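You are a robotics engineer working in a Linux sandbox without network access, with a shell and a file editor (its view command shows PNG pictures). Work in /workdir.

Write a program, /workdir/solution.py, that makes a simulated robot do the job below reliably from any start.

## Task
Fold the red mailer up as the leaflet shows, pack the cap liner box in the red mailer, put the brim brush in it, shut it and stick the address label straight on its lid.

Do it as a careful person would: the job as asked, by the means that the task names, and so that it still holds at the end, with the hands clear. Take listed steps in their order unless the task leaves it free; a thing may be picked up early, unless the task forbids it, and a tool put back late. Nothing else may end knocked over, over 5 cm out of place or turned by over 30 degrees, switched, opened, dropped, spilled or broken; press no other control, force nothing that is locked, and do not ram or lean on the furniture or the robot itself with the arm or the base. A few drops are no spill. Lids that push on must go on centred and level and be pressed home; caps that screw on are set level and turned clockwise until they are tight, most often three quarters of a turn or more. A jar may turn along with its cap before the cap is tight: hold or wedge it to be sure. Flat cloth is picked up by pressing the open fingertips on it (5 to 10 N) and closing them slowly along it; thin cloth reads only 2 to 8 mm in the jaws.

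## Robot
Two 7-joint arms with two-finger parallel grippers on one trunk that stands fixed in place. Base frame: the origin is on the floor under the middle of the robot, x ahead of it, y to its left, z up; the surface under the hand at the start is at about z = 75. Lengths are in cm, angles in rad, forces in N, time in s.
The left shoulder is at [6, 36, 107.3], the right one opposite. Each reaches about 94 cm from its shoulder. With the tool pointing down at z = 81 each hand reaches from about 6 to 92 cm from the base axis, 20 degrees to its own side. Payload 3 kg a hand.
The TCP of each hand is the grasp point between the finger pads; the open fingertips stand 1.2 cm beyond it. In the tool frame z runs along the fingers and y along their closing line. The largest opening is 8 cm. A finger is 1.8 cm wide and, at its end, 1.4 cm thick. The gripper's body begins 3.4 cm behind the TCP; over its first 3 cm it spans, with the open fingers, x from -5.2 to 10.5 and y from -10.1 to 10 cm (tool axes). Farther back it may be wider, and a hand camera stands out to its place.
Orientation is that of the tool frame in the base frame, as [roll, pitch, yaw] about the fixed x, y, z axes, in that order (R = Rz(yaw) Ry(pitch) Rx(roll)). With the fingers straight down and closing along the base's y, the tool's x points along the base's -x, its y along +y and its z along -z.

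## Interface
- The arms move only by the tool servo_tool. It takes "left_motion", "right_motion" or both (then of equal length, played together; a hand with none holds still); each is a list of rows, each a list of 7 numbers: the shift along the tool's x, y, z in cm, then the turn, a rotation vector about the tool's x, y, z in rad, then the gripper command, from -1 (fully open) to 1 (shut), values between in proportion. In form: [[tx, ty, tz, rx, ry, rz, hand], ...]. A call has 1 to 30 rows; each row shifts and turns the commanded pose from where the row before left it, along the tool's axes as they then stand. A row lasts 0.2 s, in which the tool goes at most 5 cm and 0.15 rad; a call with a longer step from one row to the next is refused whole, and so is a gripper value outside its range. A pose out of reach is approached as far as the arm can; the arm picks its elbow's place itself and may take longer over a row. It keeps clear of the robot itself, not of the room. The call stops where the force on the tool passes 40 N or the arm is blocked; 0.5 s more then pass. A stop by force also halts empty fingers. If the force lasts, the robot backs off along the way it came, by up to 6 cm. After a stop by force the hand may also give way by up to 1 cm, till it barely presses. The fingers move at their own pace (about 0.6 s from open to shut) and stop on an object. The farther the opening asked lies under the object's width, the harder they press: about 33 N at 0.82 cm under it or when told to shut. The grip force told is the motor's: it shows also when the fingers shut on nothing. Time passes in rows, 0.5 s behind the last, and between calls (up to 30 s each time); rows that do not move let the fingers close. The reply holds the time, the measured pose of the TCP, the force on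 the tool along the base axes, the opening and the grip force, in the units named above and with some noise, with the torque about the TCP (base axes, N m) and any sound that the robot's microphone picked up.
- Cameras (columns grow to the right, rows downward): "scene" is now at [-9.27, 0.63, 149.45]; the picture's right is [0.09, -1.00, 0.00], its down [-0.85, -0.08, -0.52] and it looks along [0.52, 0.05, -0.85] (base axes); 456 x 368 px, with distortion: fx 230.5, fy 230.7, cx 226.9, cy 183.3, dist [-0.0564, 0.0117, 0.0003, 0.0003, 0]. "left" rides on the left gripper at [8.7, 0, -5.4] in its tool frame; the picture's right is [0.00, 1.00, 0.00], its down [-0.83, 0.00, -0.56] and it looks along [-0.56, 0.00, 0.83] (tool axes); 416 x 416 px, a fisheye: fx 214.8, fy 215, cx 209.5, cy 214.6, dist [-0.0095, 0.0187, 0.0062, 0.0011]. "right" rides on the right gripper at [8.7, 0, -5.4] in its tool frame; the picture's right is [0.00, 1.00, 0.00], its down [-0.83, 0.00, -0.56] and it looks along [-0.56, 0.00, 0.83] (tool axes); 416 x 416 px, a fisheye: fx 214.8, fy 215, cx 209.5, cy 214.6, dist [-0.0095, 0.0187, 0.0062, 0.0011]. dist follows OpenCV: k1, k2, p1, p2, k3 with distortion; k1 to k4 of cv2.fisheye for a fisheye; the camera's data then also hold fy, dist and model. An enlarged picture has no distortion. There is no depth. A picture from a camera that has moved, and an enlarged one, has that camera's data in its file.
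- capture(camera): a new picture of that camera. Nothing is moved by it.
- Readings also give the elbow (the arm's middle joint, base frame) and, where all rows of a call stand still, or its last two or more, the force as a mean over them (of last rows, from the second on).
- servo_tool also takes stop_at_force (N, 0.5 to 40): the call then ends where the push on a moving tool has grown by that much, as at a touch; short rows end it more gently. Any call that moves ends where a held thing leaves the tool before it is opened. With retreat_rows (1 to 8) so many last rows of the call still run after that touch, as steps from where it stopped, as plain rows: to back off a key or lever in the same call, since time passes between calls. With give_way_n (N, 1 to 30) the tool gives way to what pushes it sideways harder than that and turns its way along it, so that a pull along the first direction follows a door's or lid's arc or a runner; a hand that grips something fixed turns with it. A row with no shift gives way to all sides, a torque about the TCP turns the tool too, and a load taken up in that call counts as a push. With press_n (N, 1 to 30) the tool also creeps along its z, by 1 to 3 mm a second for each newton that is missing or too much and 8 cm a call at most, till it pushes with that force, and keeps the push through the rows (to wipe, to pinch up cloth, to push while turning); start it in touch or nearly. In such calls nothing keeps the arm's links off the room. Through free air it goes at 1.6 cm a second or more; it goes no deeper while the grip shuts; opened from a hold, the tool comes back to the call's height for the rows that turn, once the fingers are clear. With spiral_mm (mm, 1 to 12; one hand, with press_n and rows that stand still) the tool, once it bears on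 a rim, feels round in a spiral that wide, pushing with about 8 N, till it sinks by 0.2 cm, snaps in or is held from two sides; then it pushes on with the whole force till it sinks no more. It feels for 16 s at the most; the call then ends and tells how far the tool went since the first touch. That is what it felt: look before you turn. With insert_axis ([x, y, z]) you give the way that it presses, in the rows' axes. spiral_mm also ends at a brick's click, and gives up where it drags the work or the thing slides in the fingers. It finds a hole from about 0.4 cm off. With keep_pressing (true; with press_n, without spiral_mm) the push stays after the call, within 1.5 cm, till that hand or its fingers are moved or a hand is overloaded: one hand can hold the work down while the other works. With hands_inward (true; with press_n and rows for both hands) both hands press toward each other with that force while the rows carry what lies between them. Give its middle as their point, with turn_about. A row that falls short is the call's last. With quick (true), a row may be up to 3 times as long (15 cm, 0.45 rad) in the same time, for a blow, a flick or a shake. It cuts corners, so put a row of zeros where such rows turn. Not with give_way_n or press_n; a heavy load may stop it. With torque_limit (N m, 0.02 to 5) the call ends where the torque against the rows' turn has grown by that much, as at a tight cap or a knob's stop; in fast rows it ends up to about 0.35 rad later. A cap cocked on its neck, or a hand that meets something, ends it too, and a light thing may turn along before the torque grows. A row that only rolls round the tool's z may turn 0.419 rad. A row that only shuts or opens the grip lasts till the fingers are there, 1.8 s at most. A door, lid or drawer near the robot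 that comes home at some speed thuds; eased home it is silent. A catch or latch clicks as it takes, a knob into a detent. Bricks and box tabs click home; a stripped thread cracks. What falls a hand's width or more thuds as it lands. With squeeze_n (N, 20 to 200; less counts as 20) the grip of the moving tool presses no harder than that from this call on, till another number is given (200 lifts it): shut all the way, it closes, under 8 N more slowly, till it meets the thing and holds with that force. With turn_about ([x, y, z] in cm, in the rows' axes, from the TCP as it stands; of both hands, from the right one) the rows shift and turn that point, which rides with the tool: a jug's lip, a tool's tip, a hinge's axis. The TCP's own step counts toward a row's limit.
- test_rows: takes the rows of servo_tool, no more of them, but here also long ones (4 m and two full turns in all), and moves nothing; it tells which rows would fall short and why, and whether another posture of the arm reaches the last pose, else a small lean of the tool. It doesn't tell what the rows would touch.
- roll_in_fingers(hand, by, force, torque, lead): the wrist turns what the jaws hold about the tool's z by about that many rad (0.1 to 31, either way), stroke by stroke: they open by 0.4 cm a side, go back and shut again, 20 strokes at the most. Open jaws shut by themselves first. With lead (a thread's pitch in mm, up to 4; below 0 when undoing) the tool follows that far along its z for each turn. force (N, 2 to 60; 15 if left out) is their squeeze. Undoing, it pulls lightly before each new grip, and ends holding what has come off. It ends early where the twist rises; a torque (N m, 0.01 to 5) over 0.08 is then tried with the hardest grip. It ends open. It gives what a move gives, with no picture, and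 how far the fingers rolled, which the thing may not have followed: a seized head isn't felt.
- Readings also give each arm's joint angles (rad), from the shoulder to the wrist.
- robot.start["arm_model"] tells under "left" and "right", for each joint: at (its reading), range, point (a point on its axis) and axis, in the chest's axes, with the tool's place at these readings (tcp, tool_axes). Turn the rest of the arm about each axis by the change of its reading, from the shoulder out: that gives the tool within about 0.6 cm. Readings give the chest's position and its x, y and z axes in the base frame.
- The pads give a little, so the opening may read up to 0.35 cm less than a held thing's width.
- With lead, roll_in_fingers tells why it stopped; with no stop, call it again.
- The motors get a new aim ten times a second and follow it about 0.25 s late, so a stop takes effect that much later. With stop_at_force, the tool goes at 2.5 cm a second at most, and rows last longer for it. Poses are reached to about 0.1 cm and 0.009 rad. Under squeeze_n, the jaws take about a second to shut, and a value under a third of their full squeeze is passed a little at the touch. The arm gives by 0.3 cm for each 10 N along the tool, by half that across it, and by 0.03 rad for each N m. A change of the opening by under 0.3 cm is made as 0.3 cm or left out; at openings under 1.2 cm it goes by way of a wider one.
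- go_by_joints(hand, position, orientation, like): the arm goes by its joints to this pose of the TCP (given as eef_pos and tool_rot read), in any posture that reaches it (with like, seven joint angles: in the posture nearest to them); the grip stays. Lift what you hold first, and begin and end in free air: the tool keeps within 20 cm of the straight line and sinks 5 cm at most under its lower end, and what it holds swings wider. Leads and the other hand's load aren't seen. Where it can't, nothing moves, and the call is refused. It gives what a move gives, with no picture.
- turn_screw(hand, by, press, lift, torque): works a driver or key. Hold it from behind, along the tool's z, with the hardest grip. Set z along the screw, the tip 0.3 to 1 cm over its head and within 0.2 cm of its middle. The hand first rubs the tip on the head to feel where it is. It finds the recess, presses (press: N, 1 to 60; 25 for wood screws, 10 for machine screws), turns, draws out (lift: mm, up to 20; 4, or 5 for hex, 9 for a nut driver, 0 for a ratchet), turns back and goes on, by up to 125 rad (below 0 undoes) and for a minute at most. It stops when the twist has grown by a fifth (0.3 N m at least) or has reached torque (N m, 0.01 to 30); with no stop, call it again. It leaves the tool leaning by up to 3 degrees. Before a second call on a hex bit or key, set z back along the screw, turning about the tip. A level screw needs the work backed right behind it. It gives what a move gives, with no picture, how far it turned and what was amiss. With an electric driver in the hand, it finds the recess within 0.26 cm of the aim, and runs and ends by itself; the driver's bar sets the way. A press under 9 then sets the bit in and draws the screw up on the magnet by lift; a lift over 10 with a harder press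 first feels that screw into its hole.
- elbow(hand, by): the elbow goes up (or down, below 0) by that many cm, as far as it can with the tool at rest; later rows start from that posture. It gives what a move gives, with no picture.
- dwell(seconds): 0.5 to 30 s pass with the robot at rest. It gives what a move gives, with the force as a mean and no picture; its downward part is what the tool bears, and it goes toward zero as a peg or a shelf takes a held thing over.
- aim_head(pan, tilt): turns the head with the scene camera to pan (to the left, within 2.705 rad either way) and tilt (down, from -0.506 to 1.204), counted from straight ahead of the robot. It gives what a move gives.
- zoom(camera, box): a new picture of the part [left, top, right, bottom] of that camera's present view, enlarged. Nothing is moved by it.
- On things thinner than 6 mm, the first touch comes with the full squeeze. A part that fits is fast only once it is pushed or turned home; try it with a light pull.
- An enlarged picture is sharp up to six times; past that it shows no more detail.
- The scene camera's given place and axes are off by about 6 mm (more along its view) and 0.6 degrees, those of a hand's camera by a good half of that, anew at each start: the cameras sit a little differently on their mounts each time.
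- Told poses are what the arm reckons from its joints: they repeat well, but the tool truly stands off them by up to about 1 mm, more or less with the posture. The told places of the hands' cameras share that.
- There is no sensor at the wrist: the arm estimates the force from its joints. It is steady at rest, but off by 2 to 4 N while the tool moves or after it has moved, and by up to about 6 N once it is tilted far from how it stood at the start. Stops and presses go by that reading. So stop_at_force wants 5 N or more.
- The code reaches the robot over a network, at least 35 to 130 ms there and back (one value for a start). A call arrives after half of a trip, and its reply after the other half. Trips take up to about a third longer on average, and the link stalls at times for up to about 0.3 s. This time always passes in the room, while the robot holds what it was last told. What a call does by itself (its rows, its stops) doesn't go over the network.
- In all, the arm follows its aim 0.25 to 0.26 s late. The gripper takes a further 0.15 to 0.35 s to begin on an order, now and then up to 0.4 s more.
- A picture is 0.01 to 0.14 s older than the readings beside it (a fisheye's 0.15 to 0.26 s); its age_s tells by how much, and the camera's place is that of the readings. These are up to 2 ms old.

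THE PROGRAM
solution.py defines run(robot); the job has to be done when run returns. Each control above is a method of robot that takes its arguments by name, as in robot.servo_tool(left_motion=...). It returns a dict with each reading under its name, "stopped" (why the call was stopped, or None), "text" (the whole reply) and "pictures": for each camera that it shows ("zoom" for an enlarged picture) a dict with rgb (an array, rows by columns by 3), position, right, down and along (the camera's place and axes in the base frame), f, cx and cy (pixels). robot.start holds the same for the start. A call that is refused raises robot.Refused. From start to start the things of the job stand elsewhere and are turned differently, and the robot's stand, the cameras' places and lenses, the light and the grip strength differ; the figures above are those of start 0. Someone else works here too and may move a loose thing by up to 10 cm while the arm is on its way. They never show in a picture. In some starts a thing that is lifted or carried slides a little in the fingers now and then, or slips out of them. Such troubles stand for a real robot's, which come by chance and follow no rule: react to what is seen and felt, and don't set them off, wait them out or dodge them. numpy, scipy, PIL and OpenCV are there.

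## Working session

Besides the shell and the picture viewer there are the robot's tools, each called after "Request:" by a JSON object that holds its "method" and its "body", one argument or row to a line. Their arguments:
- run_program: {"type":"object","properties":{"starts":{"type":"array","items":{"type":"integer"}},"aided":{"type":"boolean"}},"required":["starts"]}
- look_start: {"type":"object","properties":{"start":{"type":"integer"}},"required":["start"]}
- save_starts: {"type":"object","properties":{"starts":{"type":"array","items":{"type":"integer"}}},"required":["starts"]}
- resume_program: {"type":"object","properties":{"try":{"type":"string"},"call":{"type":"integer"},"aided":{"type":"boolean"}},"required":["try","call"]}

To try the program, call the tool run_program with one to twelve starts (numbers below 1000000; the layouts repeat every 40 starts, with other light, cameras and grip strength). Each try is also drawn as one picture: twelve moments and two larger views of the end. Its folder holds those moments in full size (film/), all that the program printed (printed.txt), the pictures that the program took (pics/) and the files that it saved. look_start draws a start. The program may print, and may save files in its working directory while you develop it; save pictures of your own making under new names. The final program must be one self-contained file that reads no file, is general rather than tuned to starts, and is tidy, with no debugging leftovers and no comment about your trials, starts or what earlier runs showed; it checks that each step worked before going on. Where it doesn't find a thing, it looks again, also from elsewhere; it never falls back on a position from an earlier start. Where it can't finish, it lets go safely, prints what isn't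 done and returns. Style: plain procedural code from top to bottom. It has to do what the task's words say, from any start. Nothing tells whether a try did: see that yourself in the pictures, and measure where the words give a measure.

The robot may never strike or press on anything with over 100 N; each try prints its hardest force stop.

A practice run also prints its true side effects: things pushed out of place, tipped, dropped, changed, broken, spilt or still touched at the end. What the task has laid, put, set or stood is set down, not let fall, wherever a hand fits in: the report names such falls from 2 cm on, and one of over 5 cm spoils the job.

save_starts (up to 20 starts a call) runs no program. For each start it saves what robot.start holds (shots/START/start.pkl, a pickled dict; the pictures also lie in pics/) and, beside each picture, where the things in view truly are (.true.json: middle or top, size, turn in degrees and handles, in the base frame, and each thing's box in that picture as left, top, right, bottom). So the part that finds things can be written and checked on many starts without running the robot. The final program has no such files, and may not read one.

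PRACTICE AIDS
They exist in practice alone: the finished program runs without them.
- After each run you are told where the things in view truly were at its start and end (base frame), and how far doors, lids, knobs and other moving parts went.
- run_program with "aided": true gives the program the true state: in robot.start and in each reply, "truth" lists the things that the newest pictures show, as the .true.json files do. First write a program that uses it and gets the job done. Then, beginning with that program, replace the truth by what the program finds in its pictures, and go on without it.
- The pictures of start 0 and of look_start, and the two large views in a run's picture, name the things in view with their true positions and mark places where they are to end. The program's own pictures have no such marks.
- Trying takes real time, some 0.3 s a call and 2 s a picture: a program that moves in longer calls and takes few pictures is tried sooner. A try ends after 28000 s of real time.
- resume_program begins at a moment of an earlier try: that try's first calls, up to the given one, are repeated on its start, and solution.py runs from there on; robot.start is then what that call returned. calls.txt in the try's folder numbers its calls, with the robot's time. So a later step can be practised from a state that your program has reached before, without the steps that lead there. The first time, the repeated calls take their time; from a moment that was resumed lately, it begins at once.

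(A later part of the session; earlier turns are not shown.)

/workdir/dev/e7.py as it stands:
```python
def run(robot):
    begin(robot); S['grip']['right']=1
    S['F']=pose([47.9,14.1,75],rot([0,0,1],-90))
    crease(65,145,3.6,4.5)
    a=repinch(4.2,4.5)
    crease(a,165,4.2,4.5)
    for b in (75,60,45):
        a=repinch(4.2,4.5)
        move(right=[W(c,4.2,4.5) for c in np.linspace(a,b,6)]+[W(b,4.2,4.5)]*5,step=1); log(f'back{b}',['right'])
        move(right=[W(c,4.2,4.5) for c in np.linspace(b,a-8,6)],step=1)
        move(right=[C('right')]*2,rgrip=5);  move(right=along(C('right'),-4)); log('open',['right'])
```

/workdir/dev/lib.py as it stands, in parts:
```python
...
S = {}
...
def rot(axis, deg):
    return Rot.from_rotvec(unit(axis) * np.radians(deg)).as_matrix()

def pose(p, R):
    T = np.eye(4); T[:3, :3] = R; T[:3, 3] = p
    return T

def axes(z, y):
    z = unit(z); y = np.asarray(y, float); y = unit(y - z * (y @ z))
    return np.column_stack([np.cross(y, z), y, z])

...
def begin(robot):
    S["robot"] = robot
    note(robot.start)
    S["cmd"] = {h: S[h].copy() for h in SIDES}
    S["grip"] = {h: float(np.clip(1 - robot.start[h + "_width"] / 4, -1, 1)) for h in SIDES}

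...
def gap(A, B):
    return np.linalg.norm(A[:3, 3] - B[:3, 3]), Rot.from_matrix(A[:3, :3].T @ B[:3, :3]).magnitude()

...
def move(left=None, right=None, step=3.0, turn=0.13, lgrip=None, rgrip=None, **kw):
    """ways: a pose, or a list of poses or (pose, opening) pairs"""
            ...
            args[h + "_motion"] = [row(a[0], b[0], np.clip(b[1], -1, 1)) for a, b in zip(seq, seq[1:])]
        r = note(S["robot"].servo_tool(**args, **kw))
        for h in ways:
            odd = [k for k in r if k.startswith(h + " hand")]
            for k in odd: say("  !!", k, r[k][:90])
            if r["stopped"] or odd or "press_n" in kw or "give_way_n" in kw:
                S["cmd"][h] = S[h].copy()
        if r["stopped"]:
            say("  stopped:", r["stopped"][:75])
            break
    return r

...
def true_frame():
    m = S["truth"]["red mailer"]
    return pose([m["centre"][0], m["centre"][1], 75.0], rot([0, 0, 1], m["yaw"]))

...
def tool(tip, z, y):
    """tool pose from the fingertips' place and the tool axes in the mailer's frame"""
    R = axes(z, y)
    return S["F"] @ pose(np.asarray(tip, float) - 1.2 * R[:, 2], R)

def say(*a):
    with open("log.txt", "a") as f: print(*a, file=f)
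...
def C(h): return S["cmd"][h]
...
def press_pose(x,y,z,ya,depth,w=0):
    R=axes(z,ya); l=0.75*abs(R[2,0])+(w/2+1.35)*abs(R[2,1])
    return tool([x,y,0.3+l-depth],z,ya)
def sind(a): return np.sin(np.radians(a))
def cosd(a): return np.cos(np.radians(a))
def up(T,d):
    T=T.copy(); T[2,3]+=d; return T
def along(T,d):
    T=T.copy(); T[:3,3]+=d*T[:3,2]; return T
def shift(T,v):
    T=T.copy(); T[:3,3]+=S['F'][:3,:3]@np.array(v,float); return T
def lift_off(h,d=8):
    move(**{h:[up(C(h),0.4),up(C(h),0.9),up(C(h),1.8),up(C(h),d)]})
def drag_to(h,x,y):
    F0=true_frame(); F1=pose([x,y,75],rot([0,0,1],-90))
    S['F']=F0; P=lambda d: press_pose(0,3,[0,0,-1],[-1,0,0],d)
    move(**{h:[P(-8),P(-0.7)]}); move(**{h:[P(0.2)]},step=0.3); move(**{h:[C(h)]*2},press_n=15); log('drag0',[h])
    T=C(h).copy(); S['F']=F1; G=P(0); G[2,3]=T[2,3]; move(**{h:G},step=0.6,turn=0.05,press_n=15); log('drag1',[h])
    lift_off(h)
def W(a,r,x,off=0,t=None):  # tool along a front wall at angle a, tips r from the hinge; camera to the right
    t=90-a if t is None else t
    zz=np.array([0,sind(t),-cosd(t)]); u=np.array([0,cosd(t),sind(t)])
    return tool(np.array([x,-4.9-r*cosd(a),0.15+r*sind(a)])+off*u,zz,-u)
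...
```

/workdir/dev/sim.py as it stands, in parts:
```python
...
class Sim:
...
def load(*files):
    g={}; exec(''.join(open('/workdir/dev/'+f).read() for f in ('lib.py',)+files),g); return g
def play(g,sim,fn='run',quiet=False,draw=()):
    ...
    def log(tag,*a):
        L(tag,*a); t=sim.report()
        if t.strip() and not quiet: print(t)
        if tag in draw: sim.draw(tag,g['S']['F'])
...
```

```bash
cd /workdir/dev; cat > s1.py <<'EOF'

def travel(h, T, w, lift=6, via=()):
    """over to T by way of a height, turning with the camera outward"""
    A = C(h); z = max(A[2, 3], T[2, 3]) + lift
    way = [up(A, z - A[2, 3]), *via]
    if gap(A, T)[1] > 1.9:
        s = 1 if h == 'left' else -1
        way.append(pose([*((A[:2, 3] + T[:2, 3]) / 2), z], axes([0, 0, -1], [s, 0, 0])))
    move(**{h: [(p, w) for p in way + [up(T, z - T[2, 3]), T]]}, step=4.5, turn=0.148)
def press(h, x, y, lean, w, depth=0.8):
    s = 1 if h == 'right' else -1
    H = lambda d: press_pose(x, y, [-lean*s, 0, -1], [0, -s, 0], d)
    travel(h, H(-0.6), w, 3); move(**{h: H(depth)}, step=0.3); log('hold', [h])
def front():
    S['F']=true_frame()
    def at(a):
        w=np.interp(a,[0,30,60],[5.6,3.6,1.6])
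        return along(W(a,6.1,4.5,w/2-0.15,30),np.interp(a,[30,60],[2.0,2.5])),w
    out=shift(at(0)[0],[0,-2.5,0])
    press('left', -6, 4.3, 0.3, 8, 0.7)
    move(right=[up(out,8),out,at(-3)],rgrip=5.6)
    move(right=[at(b) for b in range(0,66,5)],step=1)
    move(right=[W(62,3.6,4.5)]*3,rgrip=0); log('pinch', ['right'])
def pitched(T, p):
    H = S['F'] @ pose([0, 4.9, 0.15], np.eye(3))
    return H @ pose([0, 0, 0], rot([1, 0, 0], -p)) @ np.linalg.inv(H) @ T
def swing(top):
    lift_off('left', 2.5); press('left', -5, 16.5, 0.3, 6)
    way = [pitched(W(max(62 - p, 20), 3.6, 4.5), p) for p in np.linspace(0, top, 13)]
    move(right=way + [way[-1]], step=1.5); log('swing')
    back = [pitched(W(max(62 - p, 20), 3.6, 4.5), p) for p in np.linspace(top, 0.55*top, 6)]
    move(right=back, step=1.5); log('swung', [])
    lift_off('left', 3); move(left=[shift(C('left'), [-16, 0, 3]), shift(C('left'), [-18, -10, 12])])
    move(right=[pitched(W(max(62 - p, 20), 3.6, 4.5), p) for p in np.linspace(0.55*top, 0, 7)], step=1.5); log('down', ['right'])
def carry(x, y, a):
    A = C('right'); S['F'] = pose([x, y, 75], rot([0, 0, 1], -90)); T = W(62, 3.6, 4.5)
    move(right=[up(A, 0.5), up(T, 0.5), T], step=2)
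    move(right=[W(b, 3.6, 4.5) for b in np.linspace(62, a, 6)] + [W(b, 3.6, 4.5) for b in np.linspace(a, 0.6*(a - 7) + 3, 6)], step=1.5)
    move(right=[C('right')]*2, rgrip=3); move(right=along(C('right'), -5)); log('carried', [])
def post(y, z, cam, lean=0, x=1.5):
    """long axis along X; (y,z) is the leading lower edge; cam=+1: camera to the rear, pushing to the front"""
    zz = np.array([0, -cam*sind(lean), -cosd(lean)]); xx = np.array([0, cam*cosd(lean), -sind(lean)])
    return tool(np.array([x, y, z]) + 0.85*xx, zz, np.cross(zz, xx))
def on_wall(a, r, s, lean=0):
    """s=-1 front, +1 back"""
    give = np.interp(a, [100, 157], [0, 0.55])
    return post(s*(4.9 + r*cosd(a) + 0.15*sind(a)), 0.15 + r*sind(a) - 0.15*cosd(a) - give, s, lean)
def crease_front(top):
    way = [post(-11, 3.6, -1), post(-8, 4.4, -1), post(-6, 5.5, -1)] + [on_wall(a, np.interp(a, [90, 130, 157], [5.5, 5, 5]), -1) for a in np.linspace(90, top, 10)]
    travel('left', way[0], 7, 0, [shift(way[0], [-8, -1, 8])])
    for k in (4, 7, 10): move(left=way[k - 4 + (k > 4):k], step=1); log(f'F{k}', ['left'])
    move(left=way[10:] + [way[-1]], step=1); log('F')
    move(left=way[:2:-1] + [post(-8, 5.5, -1), post(-8, 10, -1, 0, -6)], step=1.5); log('Frel', [])
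def crease_back(top):
    lean = lambda a: np.interp(a, [105, 140], [22, 0])
    way = [on_wall(a, np.interp(a, [60, 90, 130], [6.5, 6.2, 5.0]), 1, lean(a)) for a in np.linspace(65, top, 13)]
    start = post(19, 4.5, 1, 22)
    travel('left', start, 7, 0, [tool([-24, 0, 12], [0, 0, -1], [0, 1, 0]), shift(start, [-24, 0, 3]), shift(start, [-8, 0, 0])][:2] + [shift(start, [-20, 0, 0])] if 0 else [tool([-24, -2, 12], [0, 0, -1], [0, 1, 0]), shift(start, [-24, 0, 7.5])]) if 0 else None
    move(left=[tool([-24, -2, 11], [0, 0, -1], [0, 1, 0]), shift(start, [-26, -2, 5]), shift(start, [-8, 0, 0]), start], lgrip=7, step=4, turn=0.148); log('behind', [])
    for k in (1, 5, 9): move(left=way[max(0, k - 4):k], step=1); log(f'B{k}', ['left'])
    move(left=way[9:] + [way[-1]], step=1); log('B')
    move(left=way[:2:-1] + [post(9, 6.3, 1, 20), post(9, 6.3, 1, 20, -24)], step=2); log('Brel', [])
def part1(x=52, y=14):
    front(); swing(95); carry(x, y, 100)
def part2(top=157):
    S['F'] = true_frame(); press('right', 14.5, 0, 0.36, 7, 0.9); crease_front(top); S['F'] = true_frame(); crease_back(top)
EOF
cat > t1.py <<'EOF'
from sim import *
g=load('s1.py'); globals().update(g)
play(g,Sim(at=(47.5,14,-90)),lambda:(part1(),part2()),draw=('swing','swung','B1','B5','B','Brel'))
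EOF
python3 t1.py | sed 's/R+:R[it]=[0-9]* //g; s/R-:R[it]=[0-9]*//g; s/ R[it]=-*1//g' | grep -v '^ *$'
```

```text
[hold] t=5.6 L tip[-6.01, 4.3, 0.55] f[2.9, -0.0, 25.2] w8.0 @[47.5, 14.0, 75.2] -90 t0 
      L+:B=13 L-:base=13
[pinch] t=14.1 R tip[4.47, -6.53, 3.47] f[-1.3, 2.6, 5.2] w0.27 @[47.7, 14.0, 75.2] -89 t0 F=61
      L+:B=14 L-:base=15 R+:F=33 R-:F=39
[hold] t=17.8 L tip[-5.03, 16.51, 0.55] f[2.6, 0.5, 28.4] w6.0 @[47.6, 13.9, 75.2] -90 t0 F=61
      L+:B=12 L+:lid=15 L-:base=12 L-:lid=16 R+:F=38 R-:F=42
[swing] t=22.3 L tip[-5.09, 16.56, 0.54] f[-0.4, 3.0, 28.2] w6.0 R tip[4.45, 7.16, 13.35] f[-2.9, -5.8, 6.7] w0.16 @[53.2, 13.8, 81.5] -89 t95 F=21 B=81 lid=14
      L+:lid=19 L-:lid=39 R+:F=72 R-:F=60 near-4.3(5, 3)
[swung] t=24.8 @[49.3, 13.9, 80.4] -90 t50 F=23 B=36 lid=14
      L+:lid=37 L-:lid=23 R+:F=72 R-:F=73 near-4.3(5, 3)
[down] t=30.5 R tip[4.5, -6.61, 3.42] f[0.2, -0.9, 3.0] w0.27 @[46.4, 13.7, 76.1] -90 t11 F=50 B=41
      L+:lid=15 L-:lid=26 R+:F=81 R-:F=78 R.body:F=47
[carried] t=37.9 @[50.8, 13.7, 75.2] -90 t0 F=45 B=42
      R+:F=81 R-:F=81 R.body:F=49
[hold] t=41.4 R tip[14.55, -0.0, 0.58] f[-2.9, -0.0, 32.1] w7.0 @[50.8, 13.7, 75.2] -90 t0 F=45 B=42
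[F4] t=47.2 L tip[1.48, -6.08, 5.64] f[-1.2, -8.9, -0.4] w6.99 @[51.4, 13.7, 75.5] -92 t1 F=84 B=42 Lo=-1 Ro=1
      L+:F=7 L-:F=9 
[F7] t=48.1 L tip[1.45, -4.11, 5.24] f[-3.2, -10.4, 10.5] w6.96 @[51.6, 13.7, 75.2] -92 t0 F=103 B=42 Rt=-2
      L-:F=13 
[F10] t=49.0 L tip[1.52, -2.48, 4.02] f[-0.1, -7.2, 17.8] w7.0 @[51.7, 13.7, 75.2] -93 t0 F=125 B=42
      L-:F=16 
  stopped: force
[F] t=49.9 L tip[1.54, -1.63, 3.11] f[0.9, -21.1, 46.4] w6.99 R tip[14.6, 0.03, 0.57] f[-0.2, 1.7, 31.7] w7.0 @[51.7, 13.7, 75.2] -93 t0 F=140 B=42 LFe=-8 RFe=-8
      L+:F=14 L-:F=36 
  stopped: force
[Frel] t=50.4 @[51.7, 13.7, 75.1] -93 t0 F=148 B=42 LFe=-51 RFe=-51
      L+:F=29 L-:F=69 
  stopped: force
[behind] t=50.9 @[52.4, 13.9, 75.2] -95 t0 F=145 B=42 LFe=-42 RFe=-42
      L+:F=43 L-:F=57 
  stopped: force
[B1] t=51.4 L tip[-0.53, -1.68, 2.45] f[9.8, -24.5, 38.6] w6.85 @[53.0, 13.9, 75.2] -97 t0 F=144 B=42 LFe=-42 RFe=-42
      L+:F=51 L-:F=18  
  stopped: force
[B5] t=51.9 L tip[-0.66, -1.24, 2.56] f[-2.5, -24.1, 38.3] w6.95 @[53.7, 13.8, 75.2] -99 t0 F=144 B=42 LFe=-42 RFe=-42
      L+:F=52  
  stopped: force
[B9] t=52.4 L tip[-0.71, -0.94, 2.68] f[-10.9, -23.2, 37.7] w7.0 @[54.3, 13.6, 75.2] -101 t0 F=144 B=42 LFe=-42 RFe=-42
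      L+:F=51  
  stopped: force
[B] t=52.9 L tip[-0.72, -0.74, 2.71] f[-17.1, -21.2, 37.3] w7.04 R tip[14.73, -0.05, 0.58] f[4.6, 3.7, 31.5] w7.01 @[54.8, 13.4, 75.2] -103 t0 F=144 B=42 LFe=-42 RFe=-42
      L+:F=49  
  stopped: force
[Brel] t=53.4 @[55.2, 13.2, 75.2] -105 t0 F=145 B=42 LFe=-42 RFe=-42
      L+:F=49 
```

```bash
cd /workdir/dev; python3 - <<'EOF'
s=open('lib.py').read()
s=s.replace("""            say("  stopped:", r["stopped"][:75])
            break""","""            say("  stopped:", r["stopped"][:75])
            if "stop_at_force" not in kw and not S.get("goon"): log("STOP"); raise SystemExit
            break""").replace("raise SystemExit","raise Halt").replace("S = {}\n","S = {}\nclass Halt(Exception): pass\n")
s+='''
def run(robot):
    begin(robot)
    try: main()
    except Halt: pass
'''
open('lib.py','w').write(s)
s=open('s1.py').read()
import re
s=re.sub(r"    travel\('left', start, 7, 0, \[tool.*\n","",s)
open('s1.py','w').write(s)
EOF
cat > e8.py <<'EOF'
def main():
    drag_to('left',46.4,14)
    part1(); part2()
EOF
./mk s1.py e8.py
```

```text
(no output)
```

Request:
{"method": "run_program", "body": {
  "starts": [12],
  "aided": true
}}

```text
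start 12: the program ran to its end; ended at 8 s after 4 calls; force stops 1, the hardest at 40 N; side effects: parcel is still touched; picture: runs/026_start12/film.png
truly, at the start (base frame, cm): red mailer middle [54.5, 14.4, 75.1], turned -91.0 degrees; cap liner box middle [55.7, -20.3, 76.6], turned -74.0 degrees; red mailer inside top [54.9, 14.4, 75.3], turned -91.0 degrees; brim brush middle [48.5, -22.3, 76.7], turned -74.0 degrees; address label middle [66.3, -17.4, 83.3], turned -74.0 degrees; label feeder middle [70.2, -16.3, 79.5], turned -74.0 degrees; parcel board middle [61.0, -18.8, 75.4], turned -74.0 degrees; red mailer left front ear middle [46.9, 24.7, 75.1], turned to -0.0 degrees (shut 90.0, open 0.0); red mailer front wall middle [46.6, 14.6, 75.1], turned to 0.0 degrees (shut 90.0, open 0.0); cap brush middle [70.9, -42.8, 76.6], turned -62.0 degrees; red mailer left outer wall middle [54.8, 25.8, 75.1], turned to -0.0 degrees (shut 90.0, open 0.0); red mailer left wall top middle [54.8, 29.2, 75.1], turned to -0.0 degrees (shut 90.0, open 0.0); red mailer left inner wall middle [54.9, 32.5, 75.1], turned to -0.0 degrees (shut 90.0, open 0.0); red mailer left back ear middle [62.5, 24.4, 75.1], turned to 0.0 degrees (shut 90.0, open 0.0); red mailer right front ear middle [46.5, 4.4, 75.1], turned to -0.0 degrees (shut 90.0, open 0.0); red mailer back wall middle [62.5, 14.2, 75.1], turned to -0.0 degrees (shut 90.0, open 0.0)
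truly, at the end (base frame, cm): red mailer middle [50.7, 14.2, 75.1], turned -91.0 degrees; cap liner box middle [55.7, -20.3, 76.6], turned -74.0 degrees; red mailer inside top [51.1, 14.2, 75.3], turned -91.0 degrees; brim brush middle [48.5, -22.3, 76.7], turned -74.0 degrees; address label middle [66.3, -17.4, 83.3], turned -74.0 degrees; red mailer back wall middle [58.6, 14.1, 75.1], turned to -0.0 degrees (shut 90.0, open 0.0); red mailer front wall middle [42.8, 14.3, 75.2], turned to 0.0 degrees (shut 90.0, open 0.0); red mailer right back ear middle [58.3, 4.0, 75.2], turned to 0.0 degrees (shut 90.0, open 0.0); red mailer left back ear middle [58.6, 24.2, 75.2], turned to 0.1 degrees (shut 90.0, open 0.0); red mailer right outer wall middle [50.5, 2.8, 75.2], turned to 0.0 degrees (shut 90.0, open 0.0); red mailer left outer wall middle [50.8, 25.6, 75.2], turned to 0.0 degrees (shut 90.0, open 0.0); red mailer lid middle [66.4, 14.0, 75.1], turned to -0.0 degrees (shut 90.0, open 0.0); red mailer right front ear middle [42.7, 4.2, 75.2], turned to 0.0 degrees (shut 90.0, open 0.0); red mailer left front ear middle [43.0, 24.4, 75.2], turned to 0.0 degrees (shut 90.0, open 0.0); red mailer right wall top middle [50.5, -0.6, 75.2], turned to -0.0 degrees (shut 90.0, open 0.0); red mailer left wall top middle [50.9, 29.0, 75.2], turned to 0.0 degrees (shut 90.0, open 0.0)
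truly, parts that move: red mailer left front ear turns from 90 (shut) to 0 (open) degrees: -0 at the start, -0 to -0 on the way, 0 at the end; red mailer front wall turns from 90 (shut) to 0 (open) degrees: 0 at the start, 0 to 0 on the way, 0 at the end; red mailer left outer wall turns from 90 (shut) to 0 (open) degrees: -0 at the start, -0 to -0 on the way, 0 at the end; red mailer left wall top turns from 90 (shut) to 0 (open) degrees: -0 at the start, -0 to -0 on the way, 0 at the end; red mailer left inner wall turns from 90 (shut) to 0 (open) degrees: -0 at the start, -0 to -0 on the way, -0 at the end; red mailer left back ear turns from 90 (shut) to 0 (open) degrees: 0 at the start, 0 to 0.1 on the way, 0.1 at the end; red mailer right front ear turns from 90 (shut) to 0 (open) degrees: -0 at the start, -0 to -0 on the way, 0 at the end; red mailer back wall turns from 90 (shut) to 0 (open) degrees: -0 at the start, -0 to -0 on the way, -0 at the end
```

```bash
/workdir/last
```

```text
/workdir/runs/026_start12
[drag0] t=5.1 L tip[-0.01, 3.07, 0.31] f[-2.7, -3.9, 16.0] w7.98 @[54.5, 14.4, 75.1] -91.0 t0 
  stopped: stopped in row 10 (left hand): the force on the tool passed its limit at 40
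[STOP] t=7.6 L tip[-0.05, 6.86, 0.34] f[1.3, -0.8, 3.2] w8.0 R tip[45.24, 11.87, 28.99] f[1.0, 0.1, -1.3] w8.0 @[50.7, 14.2, 75.2] -91.0 t0 
04:32:34
```

```bash
cd /workdir/runs; head -3 023_start12/log.txt; diff <(sed -n '/^def drag_to/,/lift_off(h)/p' 023_start12/solution.py) <(sed -n '/^def drag_to/,/lift_off(h)/p' 026_start12/solution.py); head -5 023_start12/calls.txt 026_start12/calls.txt; grep -B1 -A1 stopped 0{1,2}*/log.txt | grep -i -A2 drag0 | cut -c1-200; tail -3 026_start12/printed.txt | cut -c1-300
```

```text
[drag0] t=5.1 L tip[0.01, 3.06, 0.31] f[-2.5, -2.8, 14.1] w7.98 @[54.5, 14.4, 75.1] -91.0 t0 
  stopped: stopped in row 14 (left hand): the force on the tool passed its limit at 40
[drag1] t=8.9 L tip[0.12, 3.38, 0.32] f[1.0, 1.9, 2.0] w8.0 @[47.6, 14.1, 75.1] -90.0 t0 
==> 023_start12/calls.txt <==
1 3.0 s servo_tool
2 4.2 s servo_tool
3 5.1 s servo_tool
4 8.9 s servo_tool
5 10.7 s servo_tool

==> 026_start12/calls.txt <==
1 3.0 s servo_tool
2 4.1 s servo_tool
3 5.1 s servo_tool
4 7.6 s servo_tool
023_start12/log.txt-[drag0] t=5.1 L tip[0.01, 3.06, 0.31] f[-2.5, -2.8, 14.1] w7.98 @[54.5, 14.4, 75.1] -91.0 t0 
023_start12/log.txt:  stopped: stopped in row 14 (left hand): the force on the tool passed its limit at 40
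023_start12/log.txt-[drag1] t=8.9 L tip[0.12, 3.38, 0.32] f[1.0, 1.9, 2.0] w8.0 @[47.6, 14.1, 75.1] -90.0 t0 
--
026_start12/log.txt-[drag0] t=5.1 L tip[-0.01, 3.07, 0.31] f[-2.7, -3.9, 16.0] w7.98 @[54.5, 14.4, 75.1] -91.0 t0 
026_start12/log.txt:  stopped: stopped in row 10 (left hand): the force on the tool passed its limit at 40
026_start12/log.txt-[STOP] t=7.6 L tip[-0.05, 6.86, 0.34] f[1.3, -0.8, 3.2] w8.0 R tip[45.24, 11.87, 28.99] f[1.0, 0.1, -1.3] w8.0 @[50.7, 14.2, 75.2] -91.0 t0 
```

```bash
cd /workdir/dev; cat >> s1.py <<'EOF'
def drag_to(h,x,y,d=0.7):
    F0=true_frame(); F1=pose([x,y,75],rot([0,0,1],-90))
    S['F']=F0; P=lambda d: press_pose(0,3,[0,0,-1],[-1,0,0],d)
    move(**{h:[P(-8),P(-0.7)]}); move(**{h:[P(d)]},step=0.3); log('drag0',[h])
    S['F']=F1; move(**{h:P(d)},step=0.8,turn=0.05); log('drag1',[h])
    lift_off(h,3)
EOF
sed -i "s/drag_to('left',46.4,14)/drag_to('left',47,14)/" e8.py; ./mk s1.py e8.py
```

```text
(no output)
```

Request:
{"method": "run_program", "body": {
  "starts": [12],
  "aided": true
}}

```text
start 12: the program ran to its end; ended at 6 s after 3 calls; force stops 1, the hardest at 40 N; side effects: parcel is still touched; picture: runs/027_start12/film.png
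truly, at the start (base frame, cm): red mailer middle [54.5, 14.4, 75.1], turned -91.0 degrees; cap liner box middle [55.7, -20.3, 76.6], turned -74.0 degrees; red mailer inside top [54.9, 14.4, 75.3], turned -91.0 degrees; brim brush middle [48.5, -22.3, 76.7], turned -74.0 degrees; address label middle [66.3, -17.4, 83.3], turned -74.0 degrees; label feeder middle [70.2, -16.3, 79.5], turned -74.0 degrees; parcel board middle [61.0, -18.8, 75.4], turned -74.0 degrees; red mailer left front ear middle [46.9, 24.7, 75.1], turned to -0.0 degrees (shut 90.0, open 0.0); red mailer front wall middle [46.6, 14.6, 75.1], turned to 0.0 degrees (shut 90.0, open 0.0); cap brush middle [70.9, -42.8, 76.6], turned -62.0 degrees; red mailer left outer wall middle [54.8, 25.8, 75.1], turned to -0.0 degrees (shut 90.0, open 0.0); red mailer left wall top middle [54.8, 29.2, 75.1], turned to -0.0 degrees (shut 90.0, open 0.0); red mailer left inner wall middle [54.9, 32.5, 75.1], turned to -0.0 degrees (shut 90.0, open 0.0); red mailer left back ear middle [62.5, 24.4, 75.1], turned to 0.0 degrees (shut 90.0, open 0.0); red mailer right front ear middle [46.5, 4.4, 75.1], turned to -0.0 degrees (shut 90.0, open 0.0); red mailer back wall middle [62.5, 14.2, 75.1], turned to -0.0 degrees (shut 90.0, open 0.0)
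truly, at the end (base frame, cm): red mailer middle [54.5, 14.4, 75.1], turned -91.0 degrees; cap liner box middle [55.7, -20.3, 76.6], turned -74.0 degrees; red mailer inside top [54.9, 14.4, 75.3], turned -91.0 degrees; brim brush middle [48.5, -22.3, 76.7], turned -74.0 degrees; address label middle [66.3, -17.4, 83.3], turned -74.0 degrees; red mailer back wall middle [62.5, 14.2, 75.2], turned to 0.0 degrees (shut 90.0, open 0.0); red mailer front wall middle [46.6, 14.6, 75.2], turned to 0.0 degrees (shut 90.0, open 0.0); red mailer left back ear middle [62.6, 24.3, 75.2], turned to 0.0 degrees (shut 90.0, open 0.0); red mailer right back ear middle [62.1, 4.1, 75.2], turned to 0.0 degrees (shut 90.0, open 0.0); red mailer left outer wall middle [54.8, 25.8, 75.2], turned to 0.0 degrees (shut 90.0, open 0.0); red mailer right outer wall middle [54.3, 3.0, 75.2], turned to 0.0 degrees (shut 90.0, open 0.0); red mailer lid middle [70.3, 14.0, 75.2], turned to 0.0 degrees (shut 90.0, open 0.0); red mailer left front ear middle [47.0, 24.7, 75.2], turned to 0.0 degrees (shut 90.0, open 0.0); red mailer right front ear middle [46.5, 4.4, 75.2], turned to 0.0 degrees (shut 90.0, open 0.0); red mailer left wall top middle [54.9, 29.2, 75.2], turned to -0.0 degrees (shut 90.0, open 0.0); red mailer right wall top middle [54.2, -0.4, 75.2], turned to -0.0 degrees (shut 90.0, open 0.0)
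truly, parts that move: red mailer left front ear turns from 90 (shut) to 0 (open) degrees: -0 at the start, -0 to -0 on the way, 0 at the end; red mailer front wall turns from 90 (shut) to 0 (open) degrees: 0 at the start, 0 to 0 on the way, 0 at the end; red mailer left outer wall turns from 90 (shut) to 0 (open) degrees: -0 at the start, -0 to -0 on the way, 0 at the end; red mailer left wall top turns from 90 (shut) to 0 (open) degrees: -0 at the start, -0 to -0 on the way, -0 at the end; red mailer left inner wall turns from 90 (shut) to 0 (open) degrees: -0 at the start, -0 to -0 on the way, -0 at the end; red mailer left back ear turns from 90 (shut) to 0 (open) degrees: 0 at the start, 0 to 0 on the way, 0 at the end; red mailer right front ear turns from 90 (shut) to 0 (open) degrees: -0 at the start, -0 to -0 on the way, 0 at the end; red mailer back wall turns from 90 (shut) to 0 (open) degrees: -0 at the start, -0 to -0 on the way, 0 at the end
```

```bash
/workdir/last
```

```text
/workdir/runs/027_start12
[drag0] t=4.5 L tip[-0.01, 3.07, 0.31] f[-2.9, -4.5, 16.2] w7.98 @[54.6, 14.4, 75.1] -91.0 t0 
  stopped: stopped in row 2 (left hand): the force on the tool passed its limit at 40 
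[STOP] t=5.5 L tip[-0.35, 10.54, 0.33] f[1.5, 0.8, 2.3] w8.0 R tip[45.24, 11.27, 28.99] f[0.8, 0.8, -1.8] w8.0 @[54.5, 14.4, 75.1] -91.0 t0 
04:33:45
```

```bash
cd /workdir/dev; cat > e9.py <<'EOF'
def main():
    S['goon']=1; h='left'
    for d,ya,dirn in ((0.7,[-1,0,0],[0,-1,0]),(0.45,[-1,0,0],[0,-1,0]),(0.6,[0,1,0],[0,1,0])):
        S['F']=true_frame(); P=lambda d: press_pose(0,0,[0,0,-1],ya,d)
        move(**{h:[P(-4),P(-0.7)]}); move(**{h:[P(d)]},step=0.3); log('drag0',[h])
        for i in range(4):
            r=move(**{h:[shift(C(h),0.3*np.array(dirn))]*3}); log(f'{i}',[h]); say('    tq',r['left_ft_torque'])
        r=move(**{h:shift(C(h),3*np.array(dirn))},step=0.3); log('slow',[h])
        lift_off(h,3)
EOF
./mk s1.py e9.py
```

```text
(no output)
```

Request:
{"method": "run_program", "body": {
  "starts": [12],
  "aided": true
}}

```text
start 12: the program ran to its end; ended at 38 s after 24 calls; force stops 2, the hardest at 40 N; side effects: none; picture: runs/028_start12/film.png
truly, at the start (base frame, cm): red mailer middle [54.5, 14.4, 75.1], turned -91.0 degrees; cap liner box middle [55.7, -20.3, 76.6], turned -74.0 degrees; red mailer inside top [54.9, 14.4, 75.3], turned -91.0 degrees; brim brush middle [48.5, -22.3, 76.7], turned -74.0 degrees; address label middle [66.3, -17.4, 83.3], turned -74.0 degrees; label feeder middle [70.2, -16.3, 79.5], turned -74.0 degrees; parcel board middle [61.0, -18.8, 75.4], turned -74.0 degrees; red mailer left front ear middle [46.9, 24.7, 75.1], turned to -0.0 degrees (shut 90.0, open 0.0); red mailer front wall middle [46.6, 14.6, 75.1], turned to 0.0 degrees (shut 90.0, open 0.0); cap brush middle [70.9, -42.8, 76.6], turned -62.0 degrees; red mailer left outer wall middle [54.8, 25.8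, 75.1], turned to -0.0 degrees (shut 90.0, open 0.0); red mailer left wall top middle [54.8, 29.2, 75.1], turned to -0.0 degrees (shut 90.0, open 0.0); red mailer left inner wall middle [54.9, 32.5, 75.1], turned to -0.0 degrees (shut 90.0, open 0.0); red mailer left back ear middle [62.5, 24.4, 75.1], turned to 0.0 degrees (shut 90.0, open 0.0); red mailer right front ear middle [46.5, 4.4, 75.1], turned to -0.0 degrees (shut 90.0, open 0.0); red mailer back wall middle [62.5, 14.2, 75.1], turned to -0.0 degrees (shut 90.0, open 0.0)
truly, at the end (base frame, cm): red mailer middle [55.5, 14.2, 75.1], turned -90.0 degrees; cap liner box middle [55.7, -20.3, 76.6], turned -74.0 degrees; red mailer inside top [55.9, 14.2, 75.3], turned -90.0 degrees; brim brush middle [48.5, -22.3, 76.7], turned -74.0 degrees; address label middle [66.3, -17.4, 83.3], turned -74.0 degrees; red mailer back wall middle [63.5, 14.1, 75.1], turned to -0.0 degrees (shut 90.0, open 0.0); red mailer front wall middle [47.6, 14.2, 75.2], turned to 0.0 degrees (shut 90.0, open 0.0); red mailer left outer wall middle [55.6, 25.6, 75.2], turned to 0.0 degrees (shut 90.0, open 0.0); red mailer right outer wall middle [55.4, 2.8, 75.2], turned to 0.0 degrees (shut 90.0, open 0.0); red mailer left back ear middle [63.4, 24.2, 75.2], turned to 0.0 degrees (shut 90.0, open 0.0); red mailer right back ear middle [63.2, 4.0, 75.2], turned to 0.0 degrees (shut 90.0, open 0.0); red mailer left front ear middle [47.8, 24.4, 75.2], turned to 0.0 degrees (shut 90.0, open 0.0); red mailer right front ear middle [47.6, 4.1, 75.2], turned to 0.0 degrees (shut 90.0, open 0.0); red mailer lid middle [71.3, 14.1, 75.2], turned to 0.0 degrees (shut 90.0, open 0.0); red mailer left wall top middle [55.6, 29.0, 75.2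], turned to -0.0 degrees (shut 90.0, open 0.0); red mailer right wall top middle [55.4, -0.6, 75.2], turned to -0.0 degrees (shut 90.0, open 0.0)
truly, parts that move: red mailer left front ear turns from 90 (shut) to 0 (open) degrees: -0 at the start, -0 to -0 on the way, 0 at the end; red mailer front wall turns from 90 (shut) to 0 (open) degrees: 0 at the start, 0 to 0 on the way, 0 at the end; red mailer left outer wall turns from 90 (shut) to 0 (open) degrees: -0 at the start, -0 to -0 on the way, 0 at the end; red mailer left wall top turns from 90 (shut) to 0 (open) degrees: -0 at the start, -0 to -0 on the way, -0 at the end; red mailer left inner wall turns from 90 (shut) to 0 (open) degrees: -0 at the start, -0 to -0 on the way, -0 at the end; red mailer left back ear turns from 90 (shut) to 0 (open) degrees: 0 at the start, 0 to 0 on the way, 0 at the end; red mailer right front ear turns from 90 (shut) to 0 (open) degrees: -0 at the start, -0 to -0 on the way, 0 at the end; red mailer back wall turns from 90 (shut) to 0 (open) degrees: -0 at the start, -0 to -0 on the way, -0 at the end
```

```bash
/workdir/last
```

```text
/workdir/runs/028_start12
[drag0] t=4.5 L tip[0.01, -0.01, 0.31] f[-3.5, -6.1, 18.0] w7.98 @[54.5, 14.4, 75.1] -91.0 t0 
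[0] t=5.7 L tip[0.01, -0.01, 0.31] f[-1.9, 2.0, 15.8] w7.98 @[54.5, 14.4, 75.1] -91.0 t0 
    tq [-0.03, 0.2, 0.11]
[1] t=7.0 L tip[0.01, -0.22, 0.3] f[-1.2, 3.2, 15.0] w7.98 @[54.4, 14.4, 75.1] -91.0 t0 
    tq [0.06, 0.12, 0.05]
  stopped: stopped in row 2 (left hand): the force on the tool passed its limit at 40 
[2] t=7.8 L tip[0.05, -0.18, 0.34] f[1.3, 0.5, 0.5] w8.0 @[54.4, 14.4, 75.2] -91.0 t0 
    tq [0.06, 0.17, 0.02]
[3] t=9.0 L tip[-0.01, -0.57, 0.36] f[0.4, 0.6, 0.3] w8.0 @[54.3, 14.4, 75.2] -91.0 t0 
    tq [0.14, 0.21, -0.03]
[slow] t=11.6 L tip[0.05, -3.48, 0.34] f[-0.0, 1.7, 3.6] w8.0 @[53.0, 14.3, 75.2] -90.0 t0 
[drag0] t=15.6 L tip[-0.03, -0.03, 0.3] f[-1.8, -3.8, 11.7] w8.0 @[53.0, 14.3, 75.1] -90.0 t0 
[0] t=16.7 L tip[-0.03, -0.03, 0.31] f[0.1, 4.0, 9.5] w8.0 @[53.0, 14.3, 75.1] -90.0 t0 
    tq [0.04, 0.19, 0.06]
[1] t=17.9 L tip[-0.02, -0.41, 0.32] f[-0.5, 1.9, 11.4] w7.98 @[52.6, 14.3, 75.1] -90.0 t0 
    tq [0.13, 0.09, 0.03]
  stopped: stopped in row 2 (left hand): the force on the tool passed its limit at 40 
[2] t=18.7 L tip[-0.05, -0.45, 0.33] f[-0.5, -1.9, 7.1] w8.0 @[52.6, 14.3, 75.1] -90.0 t0 
    tq [0.28, 0.18, 0.05]
[3] t=19.9 L tip[-0.03, -0.67, 0.32] f[1.1, -0.0, 0.5] w8.0 @[52.6, 14.3, 75.1] -90.0 t0 
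    tq [0.04, 0.11, -0.03]
[slow] t=22.5 L tip[-0.07, -3.72, 0.37] f[-0.2, -0.5, 0.4] w8.0 @[52.6, 14.3, 75.2] -90.0 t0 
[drag0] t=29.1 L tip[-0.0, 0.07, 0.3] f[-3.2, -5.3, 18.3] w8.0 @[52.6, 14.3, 75.1] -90.0 t0 
[0] t=30.3 L tip[0.1, 0.39, 0.32] f[-1.6, -5.2, 16.8] w8.0 @[52.8, 14.2, 75.1] -90.0 t0 
    tq [-0.09, 0.29, 0.13]
[1] t=31.4 L tip[0.11, 0.63, 0.31] f[-0.4, -6.1, 18.4] w7.98 @[52.9, 14.2, 75.1] -90.0 t0 
    tq [-0.05, 0.29, 0.1]
[2] t=32.6 L tip[0.13, 0.85, 0.31] f[-0.0, -6.7, 18.6] w8.0 @[53.1, 14.2, 75.1] -90.0 t0 
    tq [-0.02, 0.28, 0.05]
[3] t=33.8 L tip[0.14, 1.21, 0.31] f[0.6, -6.1, 17.7] w8.0 @[53.3, 14.2, 75.1] -90.0 t0 
    tq [-0.1, 0.34, 0.05]
[slow] t=36.4 L tip[0.14, 4.26, 0.32] f[-1.3, -6.6, 16.0] w7.98 @[55.5, 14.2, 75.1] -90.0 t0 
04:35:47
```

```bash
cd /workdir/dev; cat >> s1.py <<'EOF'
def drag_to(h,x,y,d=0.7):
    for i in range(5):
        F0=true_frame(); F1=pose([x,y,75],rot([0,0,1],-90))
        if gap(F0,F1)[0]<0.7 and gap(F0,F1)[1]<0.05: break
        S['F']=F0; P=lambda d: press_pose(0,2,[0,0,-1],[0,1,0],d)
        move(**{h:[P(-5),P(-0.7)]}); move(**{h:[P(d)]},step=0.3)
        S['F']=F1; S['goon']=1; r=move(**{h:P(d)},step=0.8,turn=0.05); log('drag',[h]); S['goon']=0
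        if r['stopped']: say(r['text'][:600])
        lift_off(h,3)
EOF
sed -i "s/drag_to('left',47,14)/drag_to('left',47.2,14)/" e8.py; ./mk s1.py e8.py
```

```text
(no output)
```

Request:
{"method": "run_program", "body": {
  "starts": [12],
  "aided": true
}}

```text
start 12: the program ran to its end; ended at 73 s after 36 calls; force stops 1, the hardest at 40 N; side effects: cap box was pushed out of place; parcel front is still touched; parcel right roll is still touched; parcel right inner is still touched; picture: runs/029_start12/film.png
truly, at the start (base frame, cm): red mailer middle [54.5, 14.4, 75.1], turned -91.0 degrees; cap liner box middle [55.7, -20.3, 76.6], turned -74.0 degrees; red mailer inside top [54.9, 14.4, 75.3], turned -91.0 degrees; brim brush middle [48.5, -22.3, 76.7], turned -74.0 degrees; address label middle [66.3, -17.4, 83.3], turned -74.0 degrees; label feeder middle [70.2, -16.3, 79.5], turned -74.0 degrees; parcel board middle [61.0, -18.8, 75.4], turned -74.0 degrees; red mailer left front ear middle [46.9, 24.7, 75.1], turned to -0.0 degrees (shut 90.0, open 0.0); red mailer front wall middle [46.6, 14.6, 75.1], turned to 0.0 degrees (shut 90.0, open 0.0); cap brush middle [70.9, -42.8, 76.6], turned -62.0 degrees; red mailer left outer wall middle [54.8, 25.8, 75.1], turned to -0.0 degrees (shut 90.0, open 0.0); red mailer left wall top middle [54.8, 29.2, 75.1], turned to -0.0 degrees (shut 90.0, open 0.0); red mailer left inner wall middle [54.9, 32.5, 75.1], turned to -0.0 degrees (shut 90.0, open 0.0); red mailer left back ear middle [62.5, 24.4, 75.1], turned to 0.0 degrees (shut 90.0, open 0.0); red mailer right front ear middle [46.5, 4.4, 75.1], turned to -0.0 degrees (shut 90.0, open 0.0); red mailer back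 wall middle [62.5, 14.2, 75.1], turned to -0.0 degrees (shut 90.0, open 0.0)
truly, at the end (base frame, cm): red mailer middle [53.9, 13.8, 75.1], turned -92.0 degrees; cap liner box middle [55.7, -20.3, 76.6], turned -74.0 degrees; red mailer inside top [54.3, 13.8, 75.3], turned -92.0 degrees; brim brush middle [48.5, -22.3, 76.7], turned -74.0 degrees; address label middle [66.3, -17.4, 83.3], turned -74.0 degrees; red mailer right wall top middle [53.3, -1.0, 75.2], turned to -0.4 degrees (shut 90.0, open 0.0); red mailer front wall middle [51.4, 13.9, 76.9], turned to 143.3 degrees (shut 90.0, open 0.0); red mailer right inner wall middle [53.2, -4.3, 75.2], turned to 0.4 degrees (shut 90.0, open 0.0); red mailer right outer wall middle [53.4, 2.4, 75.2], turned to 0.0 degrees (shut 90.0, open 0.0); red mailer right front ear middle [50.6, 3.9, 77.3], turned to -15.6 degrees (shut 90.0, open 0.0); red mailer right back ear middle [61.0, 3.4, 76.3], turned to 0.3 degrees (shut 90.0, open 0.0); red mailer back wall middle [61.6, 13.5, 76.3], turned to 22.7 degrees (shut 90.0, open 0.0); red mailer left front ear middle [51.3, 24.0, 77.3], turned to -15.6 degrees (shut 90.0, open 0.0); red mailer left outer wall middle [54.3, 25.2, 75.2], turned to 0.0 degrees (shut 90.0, open 0.0); red mailer left back ear middle [61.8, 23.6, 76.3], turned to 1.3 degrees (shut 90.0, open 0.0); red mailer right lid wing middle [68.3, 3.8, 79.4], turned to 0.3 degrees (shut 90.0, open 0.0)
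truly, parts that move: red mailer left front ear turns from 90 (shut) to 0 (open) degrees: -0 at the start, -15.6 to 0.8 on the way, -15.6 at the end; red mailer front wall turns from 90 (shut) to 0 (open) degrees: 0 at the start, 0 to 143.6 on the way, 143.3 at the end; red mailer left outer wall turns from 90 (shut) to 0 (open) degrees: -0 at the start, -0 to 0.8 on the way, 0 at the end; red mailer left wall top turns from 90 (shut) to 0 (open) degrees: -0 at the start, -0 to -0 on the way, -0 at the end; red mailer left inner wall turns from 90 (shut) to 0 (open) degrees: -0 at the start, -0 to -0 on the way, -0 at the end; red mailer left back ear turns from 90 (shut) to 0 (open) degrees: 0 at the start, 0 to 1.4 on the way, 1.3 at the end; red mailer right front ear turns from 90 (shut) to 0 (open) degrees: -0 at the start, -15.6 to -0 on the way, -15.6 at the end; red mailer back wall turns from 90 (shut) to 0 (open) degrees: -0 at the start, -0 to 56.8 on the way, 22.7 at the end
```

```bash
/workdir/last
```

```text
/workdir/runs/029_start12
[drag] t=7.7 L tip[0.06, 2.36, 0.31] f[-0.1, 4.8, 14.7] w7.89 @[49.8, 13.9, 75.1] -90.0 t0 
[drag] t=13.5 L tip[0.11, 2.39, 0.31] f[0.3, 6.3, 15.3] w7.94 @[48.3, 13.9, 75.1] -90.0 t0 
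[drag] t=18.6 L tip[0.08, 2.39, 0.32] f[-0.9, 6.2, 14.3] w7.96 @[47.7, 13.9, 75.1] -90.0 t0 
[hold] t=23.1 L tip[-6.03, 4.3, 0.52] f[-0.3, -6.6, 18.9] w8.0 @[47.5, 13.9, 75.2] -91.0 t0 
[pinch] t=32.5 R tip[4.42, -6.68, 3.82] f[0.8, -1.6, 5.2] w0.3 @[48.0, 13.9, 75.1] -90.0 t0 F=58 Lw=1 LFe=1 LBe=1 Lo=1
[hold] t=37.1 L tip[-4.96, 16.53, 0.54] f[-0.9, -8.1, 20.6] w6.03 @[48.1, 13.8, 75.2] -90.0 t0 F=58 Lw=1 LFe=1 LBe=1
  !! right hand out of reach, approached as far as the arm can row 14 (row 14: the arm would meet the other arm; short by 1.0 cm and 0.07 rad)
[swing] t=40.5 L tip[-4.97, 16.68, 0.56] f[0.1, -2.8, 19.3] w6.03 R tip[4.42, 0.55, 12.9] f[-0.2, -4.7, 1.1] w0.28  <right hand out of reach, approached as far as the arm can: row 14 (row 14: the arm would meet the other arm; short by 1.0 cm and 0.07 rad)>@[50.6, 13.7, 79.4] -90.0 t58 F=32 B=57 lid=1 Lw=1 LFe=1 LBe=1
  !! right hand out of reach, approached as far as the arm can row 1 (row 1: the arm would meet the other arm; short by 1.5 cm and 0.105 rad)
[swung] t=41.2  <right hand out of reach, approached as far as the arm can: row 1 (row 1: the arm would meet the other arm; short by 1.5 cm and 0.105 rad)>@[50.6, 13.7, 79.4] -90.0 t58 F=32 B=57 lid=1 Lw=1 LFe=1 LBe=1
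[down] t=48.3 R tip[4.32, -6.35, 3.68] f[4.3, -1.8, 10.7] w0.35 @[48.6, 13.7, 75.1] -91.0 t0 F=56 B=24 LFe=1 Lo=0 Ro=0
[carried] t=58.1 @[52.9, 13.9, 75.3] -90.0 t1 F=46 B=23 LFe=1
[hold] t=62.0 R tip[14.54, 0.35, 0.57] f[7.4, -5.5, 25.1] w7.02 @[52.9, 13.9, 75.2] -90.0 t0 F=46 B=23
[F4] t=69.2 L tip[1.5, -5.97, 5.68] f[1.9, -3.2, -0.9] w6.99 @[52.9, 13.9, 75.5] -91.0 t0 F=90 B=23 LFe=1 Ro=-3 Rt=1 Ri=2
[F7] t=70.3 L tip[1.52, -3.99, 5.01] f[0.5, -2.4, 1.8] w6.99 @[53.0, 13.9, 75.2] -91.0 t0 F=112 B=23 LFe=1 LBe=1 Ri=0
[F10] t=71.5 L tip[1.53, -2.39, 3.6] f[-0.1, -3.8, 4.5] w6.99 @[53.0, 13.9, 75.2] -91.0 t0 F=136 B=23 LFe=-1 RFe=-1 LBe=1 Ri=0
  stopped: stopped in row 4 (left hand): the force on the tool passed its limit at 40 
[STOP] t=73.4 L tip[1.65, -1.21, 3.06] f[0.1, -2.1, 7.7] w6.97 R tip[14.53, 0.6, 0.61] f[2.0, 0.9, 0.4] w6.97 @[53.9, 13.8, 75.1] -92.0 t0 F=144 B=23 LFe=-16 RFe=-16 LBe=1
04:40:20
```

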